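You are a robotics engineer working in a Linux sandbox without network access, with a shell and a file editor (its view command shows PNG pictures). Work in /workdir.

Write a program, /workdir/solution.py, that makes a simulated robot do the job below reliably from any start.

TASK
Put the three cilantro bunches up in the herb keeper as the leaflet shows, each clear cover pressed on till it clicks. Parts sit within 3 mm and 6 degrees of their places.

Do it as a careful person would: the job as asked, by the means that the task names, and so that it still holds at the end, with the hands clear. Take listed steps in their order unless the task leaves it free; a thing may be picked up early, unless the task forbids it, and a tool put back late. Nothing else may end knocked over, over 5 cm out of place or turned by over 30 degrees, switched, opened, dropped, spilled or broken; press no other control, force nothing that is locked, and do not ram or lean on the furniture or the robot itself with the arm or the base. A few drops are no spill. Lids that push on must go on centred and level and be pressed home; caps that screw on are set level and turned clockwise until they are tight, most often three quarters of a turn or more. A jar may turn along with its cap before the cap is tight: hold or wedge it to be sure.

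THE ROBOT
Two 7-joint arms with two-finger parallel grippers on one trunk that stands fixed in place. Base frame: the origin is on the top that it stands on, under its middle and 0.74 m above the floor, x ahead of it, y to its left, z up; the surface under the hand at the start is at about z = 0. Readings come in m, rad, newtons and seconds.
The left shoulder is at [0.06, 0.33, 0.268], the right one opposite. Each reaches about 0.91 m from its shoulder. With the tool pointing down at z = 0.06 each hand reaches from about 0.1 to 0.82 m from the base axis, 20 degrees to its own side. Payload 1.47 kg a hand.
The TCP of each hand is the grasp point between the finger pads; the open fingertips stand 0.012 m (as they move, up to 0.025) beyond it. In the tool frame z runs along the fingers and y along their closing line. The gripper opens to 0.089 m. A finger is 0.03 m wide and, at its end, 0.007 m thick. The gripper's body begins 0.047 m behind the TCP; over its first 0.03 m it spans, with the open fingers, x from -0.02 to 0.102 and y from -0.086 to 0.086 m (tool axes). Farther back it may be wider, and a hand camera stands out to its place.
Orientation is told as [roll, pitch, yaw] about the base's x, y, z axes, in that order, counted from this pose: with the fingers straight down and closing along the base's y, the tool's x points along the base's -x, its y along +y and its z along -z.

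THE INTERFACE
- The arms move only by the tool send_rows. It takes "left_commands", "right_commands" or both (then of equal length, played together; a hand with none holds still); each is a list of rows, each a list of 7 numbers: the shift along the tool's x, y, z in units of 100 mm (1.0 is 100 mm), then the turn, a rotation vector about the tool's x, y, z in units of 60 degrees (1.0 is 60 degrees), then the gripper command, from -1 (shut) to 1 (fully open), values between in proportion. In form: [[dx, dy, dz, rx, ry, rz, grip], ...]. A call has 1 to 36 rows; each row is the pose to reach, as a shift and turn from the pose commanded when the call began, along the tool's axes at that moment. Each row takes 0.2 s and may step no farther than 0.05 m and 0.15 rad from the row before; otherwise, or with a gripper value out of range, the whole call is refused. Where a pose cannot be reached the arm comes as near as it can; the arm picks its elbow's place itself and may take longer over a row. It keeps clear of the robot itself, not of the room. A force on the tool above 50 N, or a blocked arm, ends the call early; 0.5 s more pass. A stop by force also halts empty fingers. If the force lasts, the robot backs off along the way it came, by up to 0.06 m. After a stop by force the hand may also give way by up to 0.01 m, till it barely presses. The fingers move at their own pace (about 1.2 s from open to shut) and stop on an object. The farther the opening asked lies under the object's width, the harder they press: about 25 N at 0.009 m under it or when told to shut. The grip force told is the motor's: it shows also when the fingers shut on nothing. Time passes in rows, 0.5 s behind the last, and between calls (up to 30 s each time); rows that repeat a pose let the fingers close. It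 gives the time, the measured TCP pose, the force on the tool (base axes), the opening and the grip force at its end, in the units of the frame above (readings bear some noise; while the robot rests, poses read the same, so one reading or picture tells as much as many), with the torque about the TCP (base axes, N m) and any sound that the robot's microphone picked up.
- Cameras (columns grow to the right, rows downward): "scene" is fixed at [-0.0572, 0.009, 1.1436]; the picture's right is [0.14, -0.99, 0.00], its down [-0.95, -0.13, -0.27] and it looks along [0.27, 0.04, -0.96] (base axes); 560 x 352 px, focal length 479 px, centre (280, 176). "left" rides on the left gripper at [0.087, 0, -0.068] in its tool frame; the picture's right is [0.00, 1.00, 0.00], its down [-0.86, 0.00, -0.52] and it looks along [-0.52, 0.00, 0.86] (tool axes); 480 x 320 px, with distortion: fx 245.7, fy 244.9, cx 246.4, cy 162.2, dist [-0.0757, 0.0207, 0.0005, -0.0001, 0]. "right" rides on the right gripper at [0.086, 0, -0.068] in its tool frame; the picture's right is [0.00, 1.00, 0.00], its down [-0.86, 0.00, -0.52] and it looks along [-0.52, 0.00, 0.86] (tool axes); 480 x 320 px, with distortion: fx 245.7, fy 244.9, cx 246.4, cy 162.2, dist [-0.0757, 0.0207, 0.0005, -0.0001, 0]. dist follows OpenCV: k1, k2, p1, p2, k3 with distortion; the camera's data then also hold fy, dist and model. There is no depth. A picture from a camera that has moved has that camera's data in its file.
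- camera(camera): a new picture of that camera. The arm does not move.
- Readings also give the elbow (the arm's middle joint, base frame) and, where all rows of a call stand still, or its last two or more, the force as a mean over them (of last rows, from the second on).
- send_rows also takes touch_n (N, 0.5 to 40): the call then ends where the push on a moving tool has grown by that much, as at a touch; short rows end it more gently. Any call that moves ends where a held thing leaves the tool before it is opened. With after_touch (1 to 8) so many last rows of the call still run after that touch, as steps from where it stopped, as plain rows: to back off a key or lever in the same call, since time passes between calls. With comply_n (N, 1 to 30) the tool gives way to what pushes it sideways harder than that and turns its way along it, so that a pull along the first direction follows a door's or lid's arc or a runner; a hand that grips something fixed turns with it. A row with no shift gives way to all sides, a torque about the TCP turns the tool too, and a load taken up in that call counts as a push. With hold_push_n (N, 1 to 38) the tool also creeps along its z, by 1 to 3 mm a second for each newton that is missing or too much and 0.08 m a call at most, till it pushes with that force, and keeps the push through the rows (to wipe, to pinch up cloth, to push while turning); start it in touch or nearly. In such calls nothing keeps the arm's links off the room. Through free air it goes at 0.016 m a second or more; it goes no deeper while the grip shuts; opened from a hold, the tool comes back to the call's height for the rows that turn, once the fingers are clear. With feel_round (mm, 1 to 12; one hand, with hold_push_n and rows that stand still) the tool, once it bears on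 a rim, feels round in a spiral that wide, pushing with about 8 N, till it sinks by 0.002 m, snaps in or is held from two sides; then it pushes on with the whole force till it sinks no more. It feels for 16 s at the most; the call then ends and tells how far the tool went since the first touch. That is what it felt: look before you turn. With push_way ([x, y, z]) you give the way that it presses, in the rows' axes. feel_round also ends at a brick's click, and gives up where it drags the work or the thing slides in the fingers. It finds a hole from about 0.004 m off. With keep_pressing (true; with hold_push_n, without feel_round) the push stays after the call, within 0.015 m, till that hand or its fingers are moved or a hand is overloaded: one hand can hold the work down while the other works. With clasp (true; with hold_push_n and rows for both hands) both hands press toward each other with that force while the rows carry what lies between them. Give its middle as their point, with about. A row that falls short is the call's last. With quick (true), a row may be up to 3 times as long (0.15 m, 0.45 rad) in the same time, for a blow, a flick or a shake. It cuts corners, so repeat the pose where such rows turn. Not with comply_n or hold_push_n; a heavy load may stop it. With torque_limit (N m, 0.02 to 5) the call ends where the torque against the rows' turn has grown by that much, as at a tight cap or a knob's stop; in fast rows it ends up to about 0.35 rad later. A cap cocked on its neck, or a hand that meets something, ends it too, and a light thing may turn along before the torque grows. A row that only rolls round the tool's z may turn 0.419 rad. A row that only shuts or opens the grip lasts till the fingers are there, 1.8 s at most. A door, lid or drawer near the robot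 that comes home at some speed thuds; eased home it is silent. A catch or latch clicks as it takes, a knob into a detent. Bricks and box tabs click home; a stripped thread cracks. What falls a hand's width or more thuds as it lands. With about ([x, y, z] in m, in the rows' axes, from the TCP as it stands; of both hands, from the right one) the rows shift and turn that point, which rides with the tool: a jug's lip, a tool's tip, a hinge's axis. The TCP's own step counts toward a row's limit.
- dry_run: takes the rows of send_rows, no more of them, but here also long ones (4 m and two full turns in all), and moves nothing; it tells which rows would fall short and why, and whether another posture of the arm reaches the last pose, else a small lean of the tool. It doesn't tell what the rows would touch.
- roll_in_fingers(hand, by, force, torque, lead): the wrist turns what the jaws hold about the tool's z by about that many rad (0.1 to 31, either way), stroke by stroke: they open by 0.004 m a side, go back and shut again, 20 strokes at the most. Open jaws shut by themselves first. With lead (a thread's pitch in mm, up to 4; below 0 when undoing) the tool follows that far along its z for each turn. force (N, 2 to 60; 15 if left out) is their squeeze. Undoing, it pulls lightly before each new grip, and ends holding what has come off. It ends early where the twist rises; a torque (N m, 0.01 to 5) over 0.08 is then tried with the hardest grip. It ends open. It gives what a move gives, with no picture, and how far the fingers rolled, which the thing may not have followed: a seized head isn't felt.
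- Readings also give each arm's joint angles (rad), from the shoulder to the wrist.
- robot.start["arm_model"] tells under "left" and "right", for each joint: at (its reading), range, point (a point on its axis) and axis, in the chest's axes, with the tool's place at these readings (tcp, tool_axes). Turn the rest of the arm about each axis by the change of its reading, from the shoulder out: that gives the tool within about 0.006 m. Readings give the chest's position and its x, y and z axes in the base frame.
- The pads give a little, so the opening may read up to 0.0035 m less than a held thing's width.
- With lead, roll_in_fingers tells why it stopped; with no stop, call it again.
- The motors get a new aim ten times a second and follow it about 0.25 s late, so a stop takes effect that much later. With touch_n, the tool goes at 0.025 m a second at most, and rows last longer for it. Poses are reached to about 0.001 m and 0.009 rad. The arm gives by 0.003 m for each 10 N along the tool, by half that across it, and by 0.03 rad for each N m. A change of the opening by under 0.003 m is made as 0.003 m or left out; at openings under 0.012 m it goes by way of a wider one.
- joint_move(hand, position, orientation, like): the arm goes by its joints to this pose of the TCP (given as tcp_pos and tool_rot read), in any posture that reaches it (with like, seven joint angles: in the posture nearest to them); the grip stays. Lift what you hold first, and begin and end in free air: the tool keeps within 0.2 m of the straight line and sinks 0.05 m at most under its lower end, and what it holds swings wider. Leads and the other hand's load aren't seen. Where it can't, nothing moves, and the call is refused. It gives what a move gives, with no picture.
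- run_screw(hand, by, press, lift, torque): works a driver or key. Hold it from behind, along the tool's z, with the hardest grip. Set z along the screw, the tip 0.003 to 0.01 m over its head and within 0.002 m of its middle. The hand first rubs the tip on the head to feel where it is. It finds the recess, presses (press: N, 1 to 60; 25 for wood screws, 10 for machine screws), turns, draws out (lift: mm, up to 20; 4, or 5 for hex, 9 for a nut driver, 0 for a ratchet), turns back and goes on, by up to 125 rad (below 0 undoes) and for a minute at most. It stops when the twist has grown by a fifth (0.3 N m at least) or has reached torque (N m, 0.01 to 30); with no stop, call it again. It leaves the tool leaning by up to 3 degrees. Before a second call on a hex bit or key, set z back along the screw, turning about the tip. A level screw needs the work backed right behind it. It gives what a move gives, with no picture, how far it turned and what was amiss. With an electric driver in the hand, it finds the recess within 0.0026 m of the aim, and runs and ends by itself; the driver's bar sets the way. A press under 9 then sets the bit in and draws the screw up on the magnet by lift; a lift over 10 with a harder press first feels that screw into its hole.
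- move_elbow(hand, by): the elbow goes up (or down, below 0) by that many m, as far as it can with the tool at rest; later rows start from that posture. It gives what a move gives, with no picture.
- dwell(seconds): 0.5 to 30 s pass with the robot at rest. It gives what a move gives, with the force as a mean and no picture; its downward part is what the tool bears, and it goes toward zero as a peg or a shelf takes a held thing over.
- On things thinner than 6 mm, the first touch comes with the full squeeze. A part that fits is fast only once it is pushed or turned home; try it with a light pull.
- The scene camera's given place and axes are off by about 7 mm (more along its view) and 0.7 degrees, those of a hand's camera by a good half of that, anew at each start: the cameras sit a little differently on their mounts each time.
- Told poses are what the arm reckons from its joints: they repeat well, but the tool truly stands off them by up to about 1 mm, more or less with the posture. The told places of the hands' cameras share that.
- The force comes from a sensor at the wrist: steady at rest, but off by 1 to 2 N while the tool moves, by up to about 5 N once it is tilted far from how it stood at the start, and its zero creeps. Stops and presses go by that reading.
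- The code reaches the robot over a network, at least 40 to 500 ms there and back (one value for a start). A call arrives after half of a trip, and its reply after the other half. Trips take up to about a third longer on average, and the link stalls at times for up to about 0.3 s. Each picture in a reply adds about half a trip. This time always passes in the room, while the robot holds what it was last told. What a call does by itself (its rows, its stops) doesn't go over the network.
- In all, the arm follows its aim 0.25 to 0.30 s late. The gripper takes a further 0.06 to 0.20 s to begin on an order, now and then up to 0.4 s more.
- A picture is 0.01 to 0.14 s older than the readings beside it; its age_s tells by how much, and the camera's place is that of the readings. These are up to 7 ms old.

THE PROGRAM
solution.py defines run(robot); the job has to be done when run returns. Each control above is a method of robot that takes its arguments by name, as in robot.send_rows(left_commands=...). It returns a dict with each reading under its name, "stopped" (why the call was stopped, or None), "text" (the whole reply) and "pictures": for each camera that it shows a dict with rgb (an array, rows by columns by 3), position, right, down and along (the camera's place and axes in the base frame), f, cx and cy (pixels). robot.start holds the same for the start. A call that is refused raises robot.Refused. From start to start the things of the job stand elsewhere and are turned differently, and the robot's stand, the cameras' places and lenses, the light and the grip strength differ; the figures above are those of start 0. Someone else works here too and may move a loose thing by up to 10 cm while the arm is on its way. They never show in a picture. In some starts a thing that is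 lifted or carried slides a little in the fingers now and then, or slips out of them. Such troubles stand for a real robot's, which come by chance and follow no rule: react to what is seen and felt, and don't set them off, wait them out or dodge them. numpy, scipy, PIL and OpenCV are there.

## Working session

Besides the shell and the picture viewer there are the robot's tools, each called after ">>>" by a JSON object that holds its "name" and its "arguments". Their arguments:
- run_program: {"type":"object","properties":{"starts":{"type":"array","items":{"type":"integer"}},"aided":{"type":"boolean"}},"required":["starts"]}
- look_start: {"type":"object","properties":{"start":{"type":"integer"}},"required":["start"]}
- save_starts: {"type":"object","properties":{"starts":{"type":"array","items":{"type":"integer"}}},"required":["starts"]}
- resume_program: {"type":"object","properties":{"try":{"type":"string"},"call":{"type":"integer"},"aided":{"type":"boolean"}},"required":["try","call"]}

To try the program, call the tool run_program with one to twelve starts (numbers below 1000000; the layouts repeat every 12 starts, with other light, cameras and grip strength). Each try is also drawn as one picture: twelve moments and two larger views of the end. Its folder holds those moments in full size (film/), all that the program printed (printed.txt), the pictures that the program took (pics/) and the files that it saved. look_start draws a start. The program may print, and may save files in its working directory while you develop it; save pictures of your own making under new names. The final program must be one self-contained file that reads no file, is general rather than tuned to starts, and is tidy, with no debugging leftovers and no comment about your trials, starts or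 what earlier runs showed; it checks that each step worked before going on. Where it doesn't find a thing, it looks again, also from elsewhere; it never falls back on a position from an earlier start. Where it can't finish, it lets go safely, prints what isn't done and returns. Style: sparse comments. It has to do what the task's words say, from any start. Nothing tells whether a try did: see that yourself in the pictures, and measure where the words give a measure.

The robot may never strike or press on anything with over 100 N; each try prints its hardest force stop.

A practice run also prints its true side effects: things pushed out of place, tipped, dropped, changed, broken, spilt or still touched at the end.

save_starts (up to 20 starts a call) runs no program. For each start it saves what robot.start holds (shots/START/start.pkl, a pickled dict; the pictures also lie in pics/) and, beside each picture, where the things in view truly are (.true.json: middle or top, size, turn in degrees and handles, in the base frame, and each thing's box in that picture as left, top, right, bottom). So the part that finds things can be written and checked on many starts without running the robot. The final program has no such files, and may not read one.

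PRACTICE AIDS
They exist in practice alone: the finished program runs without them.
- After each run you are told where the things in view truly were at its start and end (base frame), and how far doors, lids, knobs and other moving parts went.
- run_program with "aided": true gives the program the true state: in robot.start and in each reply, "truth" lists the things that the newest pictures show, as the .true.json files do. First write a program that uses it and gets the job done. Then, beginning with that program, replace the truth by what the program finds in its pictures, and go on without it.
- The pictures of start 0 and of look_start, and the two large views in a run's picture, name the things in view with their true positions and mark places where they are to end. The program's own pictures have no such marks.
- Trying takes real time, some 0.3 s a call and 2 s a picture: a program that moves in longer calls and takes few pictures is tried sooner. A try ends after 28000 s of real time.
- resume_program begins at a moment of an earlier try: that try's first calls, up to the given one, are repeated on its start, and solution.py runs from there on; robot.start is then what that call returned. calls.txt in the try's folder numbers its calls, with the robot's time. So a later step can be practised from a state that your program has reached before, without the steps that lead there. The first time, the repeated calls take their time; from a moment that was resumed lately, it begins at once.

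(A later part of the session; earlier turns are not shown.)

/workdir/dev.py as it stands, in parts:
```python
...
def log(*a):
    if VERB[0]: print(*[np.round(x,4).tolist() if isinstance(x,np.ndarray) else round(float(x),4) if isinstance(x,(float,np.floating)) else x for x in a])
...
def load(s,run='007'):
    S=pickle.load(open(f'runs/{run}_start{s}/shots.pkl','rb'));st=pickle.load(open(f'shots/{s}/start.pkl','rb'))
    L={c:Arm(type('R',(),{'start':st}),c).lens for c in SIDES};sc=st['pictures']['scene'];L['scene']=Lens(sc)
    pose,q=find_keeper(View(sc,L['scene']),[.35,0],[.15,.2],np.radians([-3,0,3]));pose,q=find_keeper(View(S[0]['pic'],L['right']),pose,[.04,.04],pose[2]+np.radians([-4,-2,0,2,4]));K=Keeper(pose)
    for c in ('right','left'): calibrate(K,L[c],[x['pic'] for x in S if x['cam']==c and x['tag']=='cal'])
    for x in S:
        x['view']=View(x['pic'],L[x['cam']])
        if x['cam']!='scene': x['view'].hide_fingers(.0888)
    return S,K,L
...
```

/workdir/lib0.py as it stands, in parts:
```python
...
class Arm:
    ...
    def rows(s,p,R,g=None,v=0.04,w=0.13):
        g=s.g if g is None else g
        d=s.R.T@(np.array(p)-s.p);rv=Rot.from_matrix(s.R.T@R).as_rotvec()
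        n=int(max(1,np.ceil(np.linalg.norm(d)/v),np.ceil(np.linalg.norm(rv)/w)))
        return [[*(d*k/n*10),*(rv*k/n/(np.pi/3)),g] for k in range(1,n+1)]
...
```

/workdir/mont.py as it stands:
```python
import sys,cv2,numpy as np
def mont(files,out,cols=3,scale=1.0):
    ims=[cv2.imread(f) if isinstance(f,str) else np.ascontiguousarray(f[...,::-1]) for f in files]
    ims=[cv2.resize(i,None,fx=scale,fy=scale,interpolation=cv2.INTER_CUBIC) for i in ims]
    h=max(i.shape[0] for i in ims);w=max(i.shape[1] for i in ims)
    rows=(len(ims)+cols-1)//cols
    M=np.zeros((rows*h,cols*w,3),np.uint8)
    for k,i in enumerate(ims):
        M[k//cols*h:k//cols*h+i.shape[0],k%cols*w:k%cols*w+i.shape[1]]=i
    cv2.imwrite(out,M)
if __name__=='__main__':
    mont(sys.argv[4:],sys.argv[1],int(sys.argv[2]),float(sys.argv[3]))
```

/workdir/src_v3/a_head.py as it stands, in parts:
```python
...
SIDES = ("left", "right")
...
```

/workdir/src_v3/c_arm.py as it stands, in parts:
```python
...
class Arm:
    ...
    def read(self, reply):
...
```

View /workdir/v/a.png

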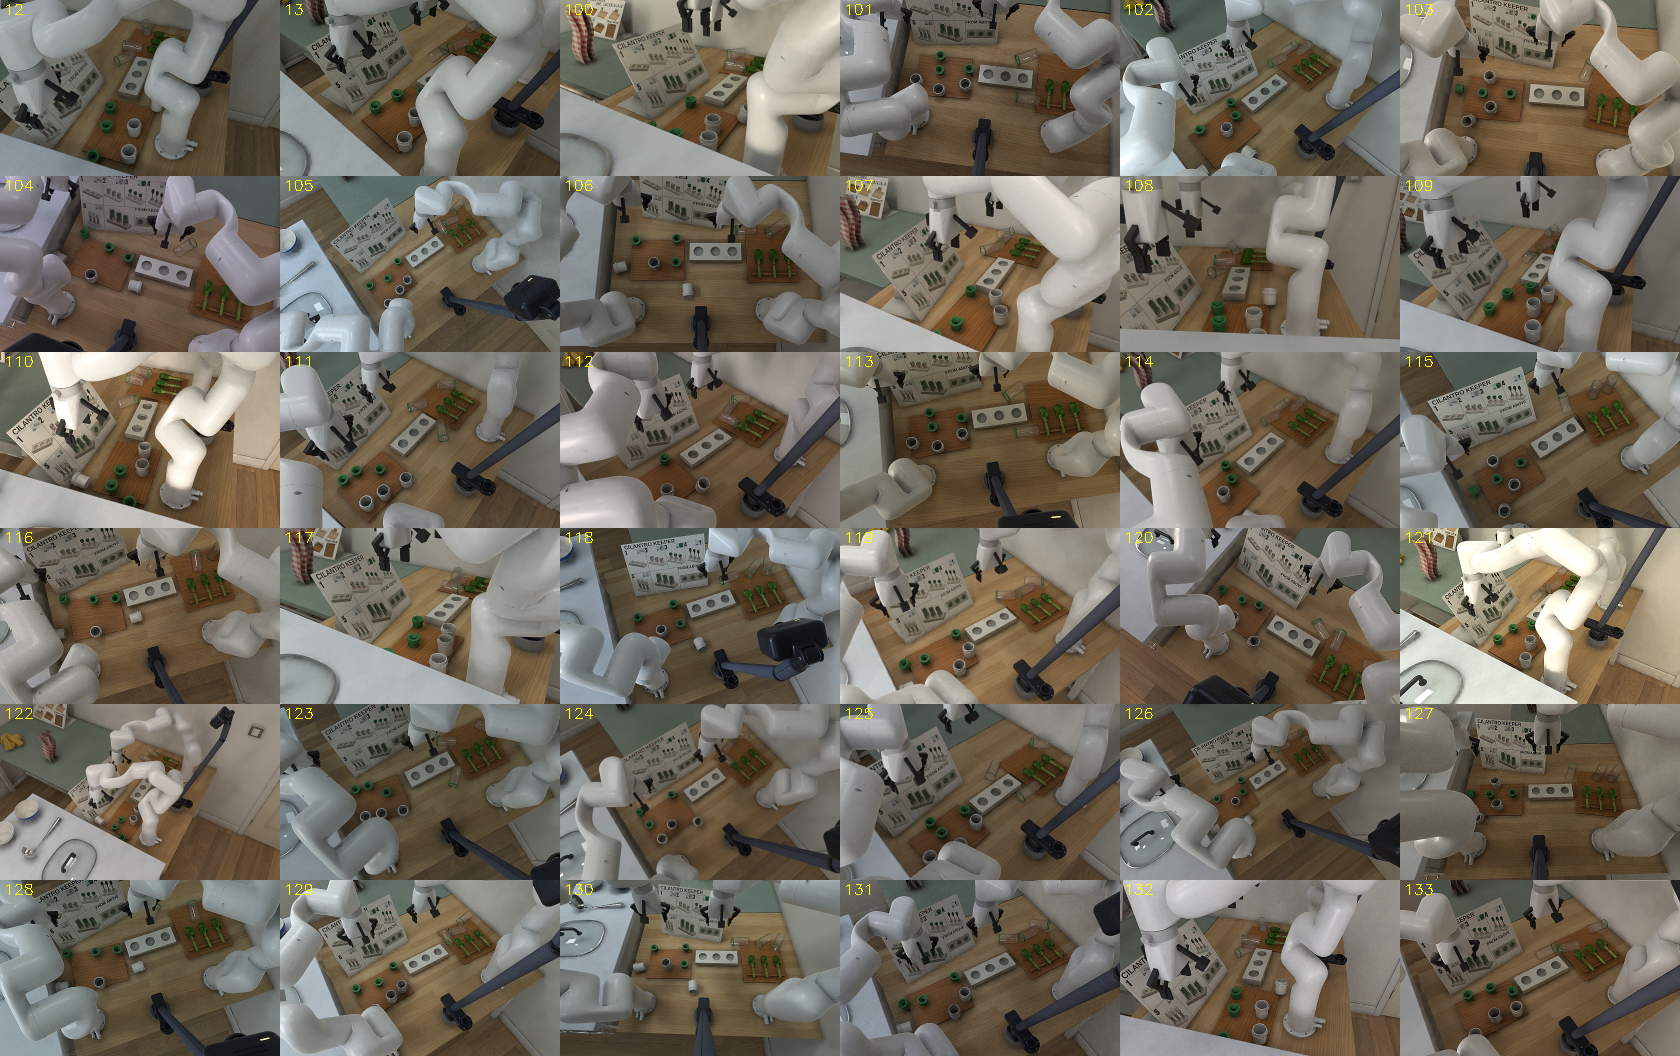

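```bash
cd /workdir && cat > t.py <<'E'
exec(open('dev.py').read())
S=list(range(14))+list(range(100,158));rows=[]
for s in S:
    st=pickle.load(open(f'shots/{s}/start.pkl','rb'))
    for c in SIDES:
        p=st['pictures'][c];im=p['rgb'].astype(np.float32);g=im[...,1]
        hp=g-cv2.medianBlur(g,3);noise=np.mean(np.abs(hp)[np.abs(hp)<12])/np.median(g)*100
        gr=np.abs(cv2.Laplacian(cv2.GaussianBlur(g,(0,0),.7),cv2.CV_32F));g1=np.hypot(cv2.Sobel(g,cv2.CV_32F,1,0),cv2.Sobel(g,cv2.CV_32F,0,1))
        sharp=np.percentile(gr,99.7)/np.percentile(g1,99.7)*100
        m=im.reshape(-1,3);w=m[np.argsort(m[:,2])[-8000:-2000]].mean(0)
        rows.append((s,c=='right',np.median(g),(im.max(-1)>250).mean()*100,noise,sharp,np.log(w[2]/w[0]),np.log(w[1]**2/w[0]/w[2])/2,p['f']))
R=np.array(rows);ims=[]
for k,name in ((2,'median'),(3,'sat'),(4,'noise'),(5,'sharp'),(6,'b-r'),(7,'g'),(8,'f')):
    o=np.argsort(R[:,k]);print(name,[(int(R[i,0]),'LR'[int(R[i,1])],round(R[i,k],2).item()) for i in [*o[:4],*o[-4:]]],'start0-11 range',R[R[:,0]<12,k].min().round(2),R[R[:,0]<12,k].max().round(2))
    if k<7:
      for i in ([o[0],o[-1]] if k!=3 else o[-2:])+([] if k==3 else []) if k!=3 else list(o[-4:]):
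        im=pickle.load(open(f'shots/{int(R[i,0])}/start.pkl','rb'))['pictures'][SIDES[int(R[i,1])]]['rgb'].copy();cv2.putText(im,'%d %s'%(R[i,0],name),(3,20),0,.7,(255,255,0),2);ims.append(im)
mont(ims,'v/a.png',4,.85)
E
python3 t.py
```

```text
median [(136, 'R', 74.0), (131, 'L', 75.0), (127, 'L', 75.0), (144, 'R', 76.0), (107, 'L', 126.0), (105, 'L', 154.0), (143, 'R', 156.0), (118, 'L', 166.0)] start0-11 range 82.0 114.0
sat [(0, 'L', 0.0), (0, 'R', 0.0), (1, 'R', 0.0), (2, 'L', 0.0), (144, 'L', 0.09), (105, 'L', 0.26), (107, 'L', 0.34), (118, 'L', 0.43)] start0-11 range 0.0 0.01
noise [(118, 'L', 0.3), (137, 'L', 0.43), (9, 'R', 0.44), (153, 'L', 0.44), (128, 'R', 1.77), (111, 'L', 1.77), (150, 'L', 1.8), (127, 'R', 1.82)] start0-11 range 0.44 1.73
sharp [(129, 'R', 6.91), (153, 'L', 7.01), (114, 'L', 7.15), (157, 'R', 7.44), (131, 'R', 11.9), (148, 'R', 11.93), (132, 'R', 11.99), (144, 'R', 12.07)] start0-11 range 8.34 11.36
b-r [(121, 'R', -0.22), (125, 'R', -0.2), (6, 'R', -0.2), (151, 'R', -0.2), (109, 'L', 0.16), (105, 'L', 0.17), (111, 'L', 0.19), (128, 'L', 0.19)] start0-11 range -0.2 0.12
g [(147, 'L', -0.02), (144, 'R', -0.02), (149, 'L', -0.02), (133, 'L', -0.02), (2, 'R', 0.06), (128, 'R', 0.06), (121, 'R', 0.06), (113, 'R', 0.06)] start0-11 range -0.01 0.06
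f [(0, 'L', 245.7), (0, 'R', 245.7), (1, 'L', 245.7), (1, 'R', 245.7), (156, 'L', 245.7), (156, 'R', 245.7), (157, 'L', 245.7), (157, 'R', 245.7)] start0-11 range 245.7 245.7
```

View /workdir/v/a.png

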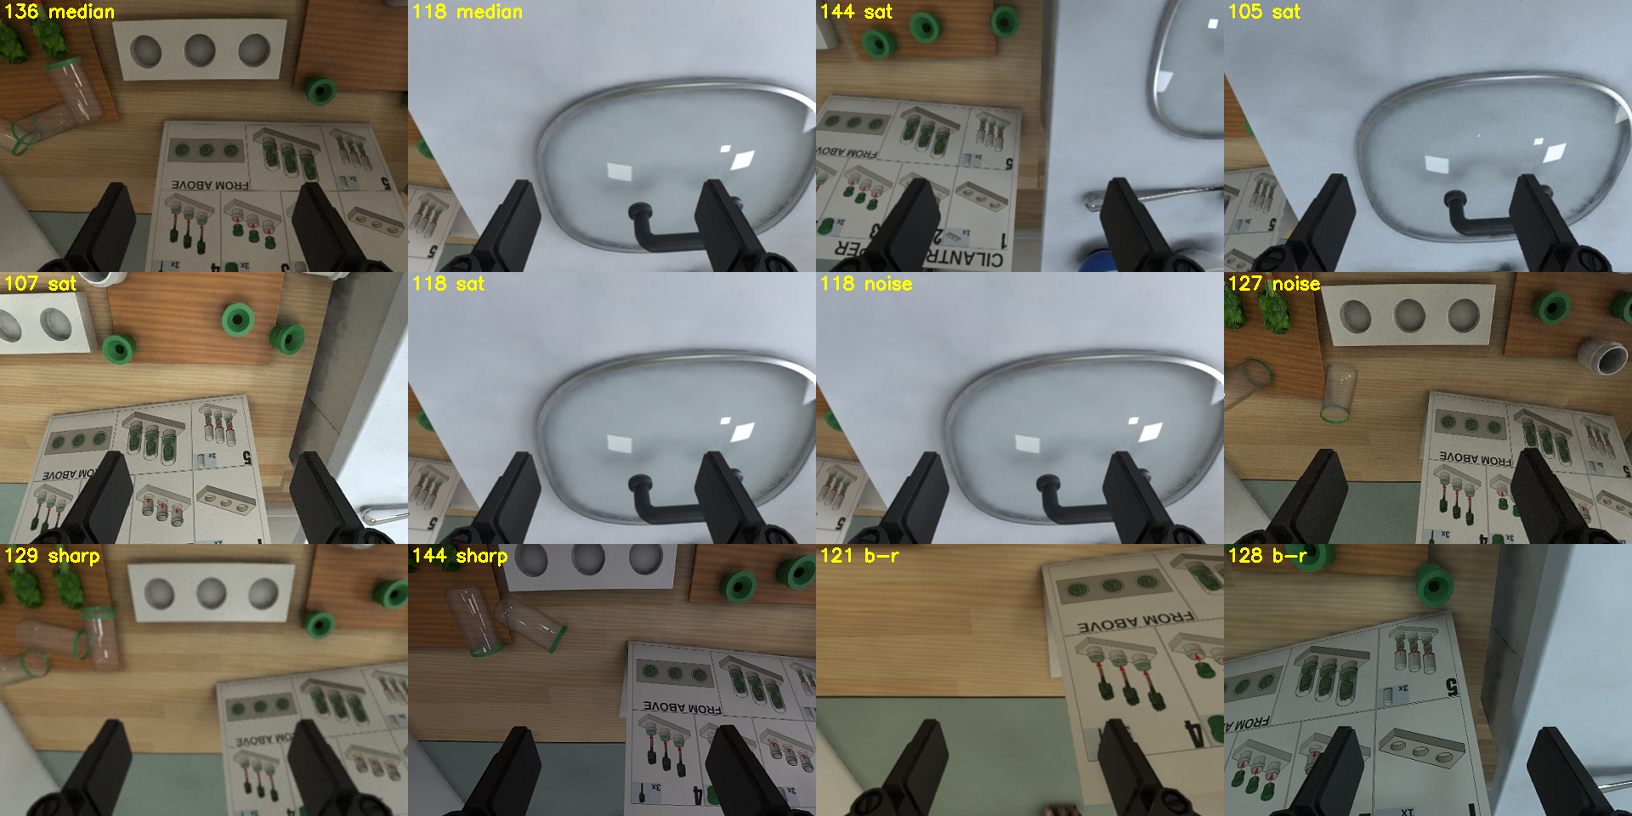

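```bash
cd /workdir; sed -n 492,548p runs/024_start18/log.txt | grep -v "^travel\|  pic\|^confirm" | cut -c1-250; echo; sed -n 340,432p runs/024_start23/log.txt | grep -v "^travel\|^confirm\|  pic" | cut -c1-220
```

```text
loose co(463,-233,38|88|0.71) co(421,-531,37|90|0.72) co(421,-531,37|90|0.72) cpu 274
loose co(421,-531,37|90|0.72) co(421,-531,37|90|0.72) co(463,-233,37|90|0.61) cpu 275
  snap 10
take right cover [0.463, -0.2333, 0.0368] [-0.2141, -0.9768, 0.0056] grip [0.0561, 0.0, 0.049] [-0.8192, 0.0, -0.5736] costs 0.845 1.3805 R [0.1218, 0.5558, -0.8224] [0.176, 0.8033, 0.569]
   TRUE before cover [0.452, -0.284, 0.038] tilt 89 est-true [0.2, -0.3, -0.8] 89.0
at part [-0.3148, 0.1904, 0.2703] [-1.1, 0.1, 1.0]
shut 0.0553 27.5 [-1.0, -0.3, 1.3]
lifted 0.0553 27.3 [-1.1, 0.3, 0.6]
put 0 0.9739 [0.7698, -0.2802, -0.5736] [-0.539, 0.1962, -0.8192]
watcher [0.417, 0.8047, 0.4226] 0.23 across 0.992 sight 0.0351 behind 0.0188
held fits 0.5124 0.5124 [0.0, 0.0, 0.0] 0.5246
hold [-0.0065, 0.9391, 0.1933] 0.2683
   TRUE held cover [0.35, 0.012, 0.263] tilt 1 est-true [0.1, 0.4, -0.4] 0.2
base from here [0.3, 0.0, -2.3, 0.8] 0.7581
lean [-0.0922, 0.0793, 0.9926] 0.5812 -0.0904
   TRUE leaning bunch [0.346, 0.015, 0.09] tilt 9 est-true [0.6, 0.0, -0.3] 7.0
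down [0.4, -0.1, 2.2] [-0.8, -0.4, 2.0]
push 13 {} [0.3429, 0.0146, 0.1409] [-1.2, -2.5, 12.4] 
  NOTE call 417 heard: snap
push 20 {} [0.3431, 0.0144, 0.1396] [-3.2, -3.8, 21.3] heard: snap
loose co(420,-531,37|90|0.69) co(420,-531,37|90|0.69) cpu 282
  snap 11
TROUBLE no cover can be reached [0.4204, -0.5313, 0.0371]

identify bunch [0.389, -0.3204, 0.0107] [0.9043, -0.418, -0.0864] 2 0.3011 met 0.3527 0.0 1.0
loose bu(281,-439,29|92|0.64) bu(281,-364,30|89|0.76) co(390,-331,38|90|0.69) co(488,-215,39|88|0.65) co(488,-215,39|88|0.65) cpu 131
identify bunch [0.4627, -0.2, 0.0132] [-0.8097, 0.5846, 0.052] 3 0.47 met 0.3558 0.0 1.0
identify bunch [0.5158, -0.2381, 0.0102] [0.8116, -0.582, -0.0513] 3 0.4703 met 0.3499 0.0 1.0
loose bu(281,-439,29|92|0.64) bu(281,-364,30|89|0.76) co(391,-332,38|91|0.74) co(489,-215,38|89|0.55) co(489,-215,38|90|0.56) cpu 132
identify bunch [0.2809, -0.4395, 0.0311] [1.0, -0.0018, -0.0046] 3 0.5297 met 0.6757 0.7007 1.0
loose co(489,-215,38|89|0.55) co(489,-215,38|90|0.56) bu(282,-439,32|89|0.68) bu(283,-365,31|90|0.63) co(390,-331,38|89|0.73) bu(281,-439,31|90|0.68) cpu 134
  snap 7
take right bunch [0.2828, -0.3648, 0.0314] [1.0, 0.0013, 0.0] grip [-0.0097, 0.0, 0.0103] [-0.9659, 0.0, -0.2588] costs 0.2083 0.3088 R [-0.2588, -0.0003, -0.9659] [-0.9659, -0.0013, 0.2588]
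   TRUE before bunch [0.292, -0.364, 0.03] tilt 90 est-true [0.2, -0.5, 1.3] 89.3
at part [-0.1568, 0.247, -0.0361] [0.4, -0.1, 0.0]
shut 0.0112 4.7 [0.3, -0.1, 0.1]
lifted 0.0112 4.9 [0.7, 0.1, -0.2]
put 0 1.6607 [-0.6209, 0.7399, -0.2588] [0.1664, -0.1983, -0.9659]
watcher [0.7744, 0.4709, 0.4226] 0.23 across 0.9885 sight 0.0185 behind 1.0
held fits 0.4049 0.4048 [0.058, -0.0818, -0.0251] 0.0
hold [-1.7, 2.3, 0.9] 0.5878
   TRUE held bunch [0.348, 0.013, 0.199] tilt 1 est-true [-0.6, 2.1, 1.4] 0.6
base from here [0.9, -0.2, -1.3, 0.7] 0.6881
down [-0.124, 0.2993, -0.1423] [0.7, 0.2, 0.0]
lean [-0.0932, 0.0784, 0.9925] 0.8246 0.1273
loose bu(282,-439,32|89|0.68) bu(281,-439,31|90|0.68) co(488,-215,38|90|0.57) co(488,-215,38|89|0.60) co(392,-331,38|91|0.75) cpu 138
  snap 8
take right cover [0.3916, -0.3313, 0.0382] [0.0295, -0.9995, -0.0099] grip [-0.0507, 0.0, 0.0183] [0.9659, 0.0, -0.2588] costs 2.0494 0.1963 R [-0.0079, 0.2682, -0.9633] [0.0284, -0.9629, -0.2683]
   TRUE before cover [0.394, -0.383, 0.038] tilt 90 est-true [-0.8, -0.7, 0.0] 90.5
at part [0.2274, -0.0875, 0.5085] [0.5, 0.0, 0.2]
shut 0.0556 25.1 [0.8, 0.4, 0.3]
lifted 0.0556 24.9 [0.7, 0.1, -1.0]
lay down [0.58, -0.35, 0.0035] [0.0, 0.0, 1.0]
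identify cover [0.4903, -0.2108, 0.0364] [-0.7401, -0.6713, -0.0407] 3 0.1644 met 0.2485 0.2344 0.2285
identify cover [0.4875, -0.2145, 0.0371] [-0.5655, -0.8247, -0.0065] 3 0.143 met 0.6312 0.659 0.6934
loose bu(282,-439,32|89|0.68) bu(281,-439,31|90|0.68) co(488,-214,37|90|0.63) co(488,-215,37|90|0.64) co(488,-214,37|90|0.63) cpu 196
  snap 9
  MOVED call 327 joint_move clear cover [0.627, -0.413, 0.028] 90
TROUBLE no bunch can be reached [0.2817, -0.4394, 0.0315]
```

```bash
cd /workdir; wc -l src/*.py; cat mk.sh; cat ed.py
```

```text
   76 src/a_head.py
  271 src/b_kin.py
  117 src/c_arm.py
  212 src/d_view.py
  161 src/e_keeper.py
  277 src/f_shapes.py
  226 src/g_plan.py
  117 src/h_scene.py
  470 src/i_job.py
 1927 total
#!/bin/sh
cd /workdir; cat src/*.py dev_tail.py $1 > solution.py; python3 -m py_compile solution.py
def rep(f,a,b,n=1):
    s=open('src/'+f).read();assert s.count(a)==n,(f,s.count(a),a[:60]);open('src/'+f,'w').write(s.replace(a,b))
def between(f,a,b,new):
    s=open('src/'+f).read();i=s.index(a);j=s.index(b,i) if b else len(s);open('src/'+f,'w').write(s[:i]+new+s[j:])
```

```bash
cd /workdir; cat src/a_head.py src/b_kin.py src/c_arm.py
```

```text
"""Puts three cilantro bunches up in the herb keeper: cups, stem holders, bunches, covers."""
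import heapq
from functools import lru_cache

import cv2
import numpy as np
from scipy import ndimage
from scipy.spatial.transform import Rotation

X, Y, Z = np.eye(3)
DOWN = np.diag([-1.0, 1.0, -1.0])
MIRROR = np.diag([1.0, -1.0, 1.0])
SIDES = ("left", "right")


class Trouble(Exception):
    """A step did not work out; near is where to look for what it was about."""

    def __init__(self, message, near=None):
        super().__init__(message)
        self.near = near


def norm(v):
    return np.sqrt(np.einsum("...i,...i", v, v))


def unit(v):
    return v / np.maximum(norm(v), 1e-12)[..., None]


def turn(rotvec):
    return Rotation.from_rotvec(rotvec).as_matrix()


def rotvec(R):
    return Rotation.from_matrix(R).as_rotvec()


def axis_turn(angle, i, j):
    angle = np.asarray(angle, float)
    R = np.zeros(angle.shape + (3, 3))
    R[..., 3 - i - j, 3 - i - j] = 1
    R[..., i, i] = R[..., j, j] = np.cos(angle)
    R[..., j, i] = np.sin(angle)
    R[..., i, j] = -R[..., j, i]
    return R


def rot_z(angle):
    return axis_turn(angle, 0, 1)


def rot_y(angle):
    return axis_turn(angle, 2, 0)


def heading(angle):
    return np.stack([np.cos(angle), np.sin(angle), 0 * angle], -1)


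def angle_between(a, b):
    return np.arccos(np.clip((a * b).sum(-1), -1, 1))


def swing(a, b):
    """The shortest turn that takes direction a to b."""
    return turn(unit(np.cross(a, b)) * angle_between(a, b))


def frame_about(axis, x=None):
    """Axes (as columns) whose z is the given one and whose x is near the given one."""
    x = unit(np.cross(Z if abs(axis[2]) < 0.7 else X, axis) if x is None else x - (x @ axis) * axis)
    return np.stack([x, np.cross(axis, x), axis], -1)


# ---------------------------------------------------------------- arm model

SHOULDER = np.array([0.06, -0.33, 0.268])
LINK_STEPS = np.array([[0, 0, 0], [0, 0, 0], [0, 0, .293], [.0525, 0, 0], [-.0775, 0, .3425],
                       [0, 0, 0], [-.076, 0, .097]])
TOOL_LENGTH = 0.1498
TOOL_TURN = np.diag([-1.0, -1.0, 1.0])
JOINT_LOW = np.array([-3.054, -2.024, -3.054, -0.052, -3.054, -1.658, -3.054])
JOINT_HIGH = np.array([3.054, 2.059, 3.054, 3.159, 3.054, 3.106, 3.054])
FULL_OPENING = 0.0888
LOWEST_ELBOW = 0.34  # the controller lifts an elbow that is asked to be lower
ELBOW_ROOM = 0.03  # and lets it drift a little
LINK_CAPSULES = [  # frame, ends, radius; of the right arm, the left one is its mirror image
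    (0, (0, 0, -.22), (0, 0, -.10), .052), (0, (0, -.015, -.03), (0, .07, 0), .053),
    (1, (0, .07, .05), (0, .07, .125), .05), (1, (0, 0, .12), (0, 0, .19), .05),
    (2, (.025, .01, -.05), (.0525, .015, 0), .049), (2, (.0525, -.025, 0), (.0525, -.065, 0), .05),
    (3, (-.04, -.068, .04), (-.0775, -.068, .075), .047), (3, (-.0775, -.005, .075), (-.0775, 0, .19), .045),
    (4, (0, -.03, -.125), (0, -.06, -.04), .037),
    (5, (0, -.055, 0), (0, .015, 0), .043), (5, (-.076, 0, -.022), (-.076, 0, .09), .043)]


def capsule_balls(a, b, radius, step):
    count = int(np.ceil(norm(np.subtract(b, a)) / step)) + 1
    return np.c_[np.linspace(a, b, count), np.full(count, radius)]


LINK_BALLS = np.vstack([capsule_balls(a, b, r, 0.042) for _, a, b, r in LINK_CAPSULES])
LINK_FRAME = np.concatenate([[f] * len(capsule_balls(a, b, r, 0.042)) for f, a, b, r in LINK_CAPSULES])


def finger_tip(opening):
    """How far the fingertips stand beyond the TCP."""
    return np.sqrt(0.055 ** 2 - (0.0355 - (FULL_OPENING - opening) / 2) ** 2) - 0.030


@lru_cache(maxsize=256)
def hand_balls(opening, fine=False):
    """Balls (x, y, z, radius) in the tool frame that cover fingers, body and camera."""
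    tip = finger_tip(opening)
    if fine:
        finger = [(x, r, -back, r) for back, r in ((.004, .004), (.012, .004), (.02, .0045), (.03, .006))
                  for x in np.linspace(r - .015, .015 - r, 4)]
        finger += [(x, out, -back, r) for out, back, r in ((.01, .041, .01), (.018, .051, .01), (.028, .063, .012))
                   for x in (-.006, .006)]
    else:
        finger = [(x, .004, -back, .009) for back in (.007, .025) for x in (-.008, .008)]
        finger += [(0, .012, -.043, .016), (0, .026, -.061, .017)]
    finger = np.array(finger) + [0, opening / 2, tip, 0]
    half = np.vstack([finger, [(0, 0.4 * opening + .032, -.06, .017), (0, .036, -.08, .018), (0, .02, -.068, .021)]])
    body = [(0, 0, -.068, .021), (-.006, 0, -.128, .046), (.052, 0, -.1, .014), (.084, 0, -.085, .02),
            (.086, 0, -.069, .015)]
    body += [(.032 * x - .006, .032 * y, -.095, .014) for x, y, _ in heading(np.radians(np.arange(0, 360, 36)))]
    return np.vstack([half, half * [1, -1, 1, 1], body])


def link_frames(side, q):
    """Origins and axes of the seven links and of the tool, for any number of postures."""
    q = np.asarray(q, float)
    origin, R = SHOULDER + np.zeros(q.shape[:-1] + (3,)), np.eye(3)
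    origins, axes = [], []
    for j in range(7):
        origin = origin + R @ LINK_STEPS[j]
        R = R @ (rot_y if j % 2 else rot_z)(q[..., j])
        origins.append(origin)
        axes.append(R)
    origins = np.stack(origins + [origin + R[..., 2] * TOOL_LENGTH], -2)
    axes = np.stack(axes + [R @ TOOL_TURN], -3)
    if side == "left":
        return origins @ MIRROR, MIRROR @ axes @ MIRROR
    return origins, axes


def tool_pose(side, q):
    origins, axes = link_frames(side, q)
    return origins[..., 7, :], axes[..., 7, :, :]


def link_points(side, origins, axes):
    local = LINK_BALLS[:, :3] @ (MIRROR if side == "left" else np.eye(3))
    return origins[..., LINK_FRAME, :] + (axes[..., LINK_FRAME, :, :] * local[:, None, :]).sum(-1)


def tool_points(p, R, balls):
    return p[..., None, :] + balls[:, :3] @ np.swapaxes(R, -1, -2)


def within_limits(q, margin):
    return ((q > JOINT_LOW + margin) & (q < JOINT_HIGH - margin)).all(-1)


def all_postures(side, p, R, steps=48):
    """Closed-form solutions for a tool pose, over a sweep of the last joint."""
    if side == "left":
        p, R = p @ MIRROR, MIRROR @ R @ MIRROR
    q7 = np.linspace(-2.85, 2.85, steps)
    R6 = R @ TOOL_TURN @ rot_z(-q7)
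    wrist = p - TOOL_LENGTH * R[:, 2] - R6 @ LINK_STEPS[6] - SHOULDER
    reach, way = norm(wrist), unit(wrist)
    upper, fore = LINK_STEPS[2] + LINK_STEPS[3], LINK_STEPS[4]
    found = []
    with np.errstate(invalid="ignore", divide="ignore"):
        bend = (reach ** 2 - upper @ upper - fore @ fore) / (2 * norm(upper) * norm(fore))
        q4 = angle_between(unit(upper), unit(fore)) + np.arccos(bend)
        along = (upper[0] * np.sin(q4) + upper[2] * np.cos(q4) + fore[2]) / reach
        lean = (R6[..., 1] * way).sum(-1)
        u = R6[..., 1] - lean[:, None] * way
        a = -along * lean / norm(u)
        b = np.sqrt(1 - along ** 2 - a ** 2)
        for swivel in (1, -1):
            z4 = along[:, None] * way + a[:, None] * unit(u) + swivel * b[:, None] * np.cross(way, unit(u))
            y4 = unit(np.cross(way, z4))
            R4 = np.stack([np.cross(y4, z4), y4, z4], -1)
            S, W = R4 @ rot_y(-q4), np.swapaxes(R4, 1, 2) @ R6
            q5 = np.arctan2(-W[:, 0, 1], W[:, 1, 1])
            q6 = (np.arctan2(-W[:, 2, 0], W[:, 2, 2]) + 2.4) % (2 * np.pi) - 2.4
            for s in (1, -1):
                found.append(np.stack([np.arctan2(s * S[:, 1, 2], s * S[:, 0, 2]), s * np.arccos(S[:, 2, 2]),
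                                       np.arctan2(s * S[:, 2, 1], -s * S[:, 2, 0]), q4, q5, q6, q7], -1))
    found = np.vstack(found)
    return found[within_limits(found, 0.18)]


def jacobian(side, origins, axes):
    spin = np.stack([axes[..., j, :, 1] if j % 2 else axes[..., j, :, 2] * (-1 if side == "left" else 1)
                     for j in range(7)], -2)
    shift = np.cross(spin, origins[..., 7:, :] - origins[..., :7, :])
    return np.swapaxes(np.concatenate([shift, 0.3 * spin], -1), -1, -2)


def follow(side, q, p, R):
    """The postures that the arm slides into from q when rows take the tool to a nearby pose; nan if none."""
    q = np.array(q, float)
    for _ in range(14):
        origins, axes = link_frames(side, q)
        miss = np.concatenate([p - origins[..., 7, :], 0.3 * rotvec(R @ np.swapaxes(axes[..., 7, :, :], -1, -2))], -1)
        size = norm(miss)[..., None]
        if size.max() < 2e-4:
            break
        J = jacobian(side, origins, axes)
        step = miss * np.minimum(1, 0.025 / np.maximum(size, 1e-9))
        Jt = np.swapaxes(J, -1, -2)
        q += (Jt @ np.linalg.solve(J @ Jt + 1e-4 * np.eye(6), step[..., None]))[..., 0]
    return np.where(size < 1e-3, q, np.nan)


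def self_gap(links, hand, radii):
    """Least gap between parts of one arm that can meet."""
    def gap(a, ra, b, rb):
        square = (a * a).sum(-1)[..., :, None] + (b * b).sum(-1)[..., None, :] - 2 * a @ np.swapaxes(b, -1, -2)
        return (np.sqrt(np.maximum(square, 0)) - ra[:, None] - rb).min((-1, -2))

    def group(low, high):
        pick = (LINK_FRAME >= low) & (LINK_FRAME <= high)
        return links[..., pick, :], LINK_BALLS[pick, 3]

    return np.minimum(gap(*group(0, 1), *group(4, 5)), gap(*group(0, 3), hand, radii))


# ---------------------------------------------------------------- obstacles

def corner_distance(a, b):
    """Signed distance from a body, given those from two of its faces that meet at a right angle."""
    return np.sqrt(np.maximum(a, 0) ** 2 + np.maximum(b, 0) ** 2) + np.minimum(np.maximum(a, b), 0)


class Box:
    def __init__(self, centre, R, half):
        self.centre, self.R, self.half = np.array(centre, float), R, np.array(half, float)

    def distance(self, points):
        out = np.abs((points - self.centre) @ self.R) - self.half
        deepest = np.maximum(np.maximum(out[..., 0], out[..., 1]), out[..., 2])
        return norm(np.maximum(out, 0)) + np.minimum(deepest, 0)


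class Rod:
    """A cylinder with flat ends."""

    def __init__(self, a, b, radius):
        a, b = np.array(a, float), np.array(b, float)
        self.centre, self.axis, self.half, self.radius = (a + b) / 2, unit(b - a), norm(b - a) / 2, radius

    def distance(self, points):
        d = points - self.centre
        along = d @ self.axis
        side = np.sqrt(np.maximum(np.einsum("...i,...i", d, d) - along ** 2, 0)) - self.radius
        return corner_distance(side, np.abs(along) - self.half)


class Balls:
    def __init__(self, centres, radii):
        self.centres, self.radii = centres, radii

    def distance(self, points):
        square = (points * points).sum(-1)[..., None] + (self.centres ** 2).sum(-1) - 2 * points @ self.centres.T
        return (np.sqrt(np.maximum(square, 0)) - self.radii).min(-1)


def clearance(obstacles, points, radii):
    gap = np.full(points.shape[:-2], 1.0)
    for obstacle in obstacles:
        gap = np.minimum(gap, (obstacle.distance(points) - radii).min(-1))
    return gap


class Space:
    """What one arm, with its hand as given by balls, has to keep clear of."""

    def __init__(self, side, obstacles, balls):
        self.side, self.obstacles, self.balls = side, obstacles, balls

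    def gaps(self, q):
        """Clearance of the links (also from the arm itself) and of the hand."""
        origins, axes = link_frames(self.side, q)
        links = link_points(self.side, origins, axes)
        hand = tool_points(origins[..., 7, :], axes[..., 7, :, :], self.balls)
        radii = LINK_BALLS[:, 3] + np.where((LINK_FRAME == 2) | (LINK_FRAME == 3), ELBOW_ROOM, 0)
        arm = np.minimum(clearance(self.obstacles, links[..., 4:, :], radii[4:]),
                         self_gap(links, hand, self.balls[:, 3]) - 0.028)
        arm = np.minimum(arm, origins[..., 3, 2] - LOWEST_ELBOW)
        return arm, clearance(self.obstacles, hand, self.balls[:, 3])

    def gap(self, q):
        return np.minimum(*self.gaps(q))

    def passable(self, a, b, margin):
        """Whether the straight way in joint space is free; near its ends it may be as tight as they are."""
        share = np.linspace(0, 1, int(np.abs(b - a).max() / 0.035) + 3)
        gap = self.gap(a + share[:, None] * (b - a))
        length = np.abs(b - a).max()
        ends = np.minimum(gap[0] - 0.002 + 0.04 * length * share, gap[-1] - 0.002 + 0.04 * length * (1 - share))
        return bool((gap >= np.minimum(margin, ends)).all())

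    def route(self, start, goal, margin=0.022):
        """Postures to pass on a free way from start to goal, or None."""
        if self.passable(start, goal, margin):
            return [goal]
        rng = np.random.default_rng(0)
        trees = [[(start, None)], [(goal, None)]]
        for spread in (0.25, 0.4, 0.6, 0.9, 1.3):
            trial = start + rng.uniform(-0.1, 1.1, (150, 1)) * (goal - start) + rng.normal(0, spread, (150, 7))
            trial = trial[within_limits(trial, 0.2)]
            trial = trial[self.gap(trial) > margin]
            for q in trial[np.argsort(norm(trial - start) + norm(trial - goal))][:45]:
                joined = []
                for tree in trees:
                    near = np.argsort([norm(node[0] - q) for node in tree])[:2]
                    parent = next((tree[i] for i in near if self.passable(tree[i][0], q, margin)), None)
                    if parent is not None:
                        tree.append((q, parent))
                        joined.append(tree[-1])
                if len(joined) == 2:
                    return self.shorten(self.branch(joined[0])[::-1] + self.branch(joined[1])[1:], margin)
        return None

    @staticmethod
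    def branch(node):
        postures = []
        while node is not None:
            postures.append(node[0])
            node = node[1]
        return postures

    def shorten(self, way, margin):
        kept, i = [], 0
        while i < len(way) - 1:
            i = next((j for j in range(len(way) - 1, i + 1, -1) if self.passable(way[i], way[j], margin)), i + 1)
            kept.append(way[i])
        return kept


# ---------------------------------------------------------------- moving an arm

class Arm:
    def __init__(self, robot, side):
        self.robot, self.side, self.outward = robot, side, 1 if side == "left" else -1
        self.grip, self.snags = None, []
        self.read(robot.start)
        self.aim = (self.p, self.R)
        self.asked = self.opening
        self.lens = Lens(robot.start["pictures"][side], self.p, self.R)

    def read(self, reply):
        self.reply = reply
        self.p = np.array(reply[self.side + "_tcp_pos"])
        self.R = Rotation.from_euler("xyz", reply[self.side + "_tool_rot"]).as_matrix() @ DOWN
        self.q = np.array(reply[self.side + "_joint angles"])
        self.opening = reply[self.side + "_opening"]
        self.force = np.array(reply[self.side + "_contact_force"])
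        self.squeeze = reply[self.side + "_grasp_force"]
        if self.grip and self.opening < self.asked + 0.001:
            lost, self.grip, self.aim = self.grip.part(self.p, self.R), None, (self.p, self.R)
            raise Trouble(f"the {lost.kind.name} slipped out of the fingers", lost.centre)
        return reply

    def balls(self, fine=False):
        return np.vstack([hand_balls(self.opening, fine)] + ([self.grip.load()] if self.grip else []))

    def picture(self):
        return self.robot.camera(camera=self.side)["pictures"][self.side]

    def links(self, q=None):
        return np.c_[link_points(self.side, *link_frames(self.side, self.q if q is None else q)), LINK_BALLS[:, 3]]

    def body(self, q=None):
        """The arm with what it holds as an obstacle, as it stands or in the given posture."""
        links, hand = self.links(q), self.balls()
        centres = tool_points(*tool_pose(self.side, self.q if q is None else q), hand)
        return Balls(np.vstack([links[:, :3], centres]), np.r_[links[:, 3], hand[:, 3]] + 0.01)

    def send(self, rows, **options):
        grip = float(np.clip(2 * self.asked / FULL_OPENING - 1, -1, 1))
        rows = [[*map(float, row), grip] for row in rows]
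        try:
            return self.read(self.robot.send_rows(**{self.side + "_commands": rows}, **options))
        except self.robot.Refused as refusal:
            raise Trouble(f"a move was refused: {refusal}") from refusal

    def move(self, p, R=None, step=0.03, **options):
        """A straight move of the tool; returns why it stopped, if it did."""
        p0, R0 = self.aim
        R = R0 if R is None else R
        shift, spin = (p - p0) @ R0, rotvec(R0.T @ R)
        count = int(np.clip(np.ceil(max(norm(shift) / step, norm(spin) / 0.1)), 1, 36))
        row = np.r_[shift * 10, spin * 3 / np.pi]
        stopped = self.send([row * k / count for k in range(1, count + 1)], **options)["stopped"]
        self.aim = (self.p, self.R) if stopped or set(options) - {"touch_n"} else (p, R)
        return stopped

    def creep(self, p, R=None):
        """Goes slowly to p, or till something is felt; returns how far above p the tool ends."""
        for stop in np.linspace(self.aim[0], p, int(norm(p - self.aim[0]) / 0.05) + 2)[1:]:
            if self.move(stop, R, step=0.0015, touch_n=3.5):
                break
        return self.p[2] - p[2]

    def push_down(self, force, rows=10, **options):
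        """Presses straight down; returns whether that made a click."""
        reply = self.send(np.zeros((rows, 6)), hold_push_n=force, push_way=(-Z @ self.R).tolist(), **options)
        self.aim = (self.p, self.R)
        log("push", force, options, self.p, self.force, reply["text"])
        return "snap" in reply["text"] or "click" in reply["text"]

    def set_opening(self, opening):
        self.asked = float(np.clip(opening, 0, FULL_OPENING))
        self.send([np.zeros(6)])

    def shut_on(self, grip):
        """Closes the fingers on a part; if it isn't between them, opens them again and returns False."""
        opening, kind = self.asked, grip.held.kind
        self.set_opening(grip.width + 0.006)
        self.set_opening(grip.width - kind.pinch)
        log("shut", self.opening, self.squeeze, self.force)
        if not self.asked + 0.0012 < self.opening < grip.width + 0.004:
            self.set_opening(opening)
            return False
        self.grip = grip
        return True

    def let_go(self, put):
        """Opens the fingers and draws them back."""
        self.grip = None
        self.set_opening(put.opening)
        self.move(self.p + put.end - put.p, step=0.015)

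    def joint_step(self, q):
        p, R = tool_pose(self.side, q)
        angles = Rotation.from_matrix(R @ DOWN.T).as_euler("xyz")
        self.read(self.robot.joint_move(hand=self.side, position=p.tolist(), orientation=angles.tolist(),
                                        like=q.tolist()))
        self.aim = (self.p, self.R) if self.reply["stopped"] else (p, R)
        if self.reply["stopped"]:
            raise Trouble("the arm was stopped on its way: " + self.reply["stopped"], self.p)

    def joint_line(self, q, depth=0):
        """Goes straight in joint space, in pieces that are short enough for joint_move; False if it is refused."""
        way = tool_pose(self.side, np.linspace(self.q, q, 15))[0]
        bow = norm(np.cross(way - way[0], unit(way[-1] - way[0]))).max()
        stray = max(bow, norm(way - (way[0] + way[-1]) / 2).max() - norm(way[-1] - way[0]) / 2)
        if depth >= 4 or (stray < 0.15 and way[:, 2].min() > way[[0, -1], 2].min() - 0.035):
            try:
                self.joint_step(q)
                return True
            except self.robot.Refused:
                log("refused", depth, self.q, q)
        return depth < 4 and self.joint_line((self.q + q) / 2, depth + 1) and self.joint_line(q, depth + 1)
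```

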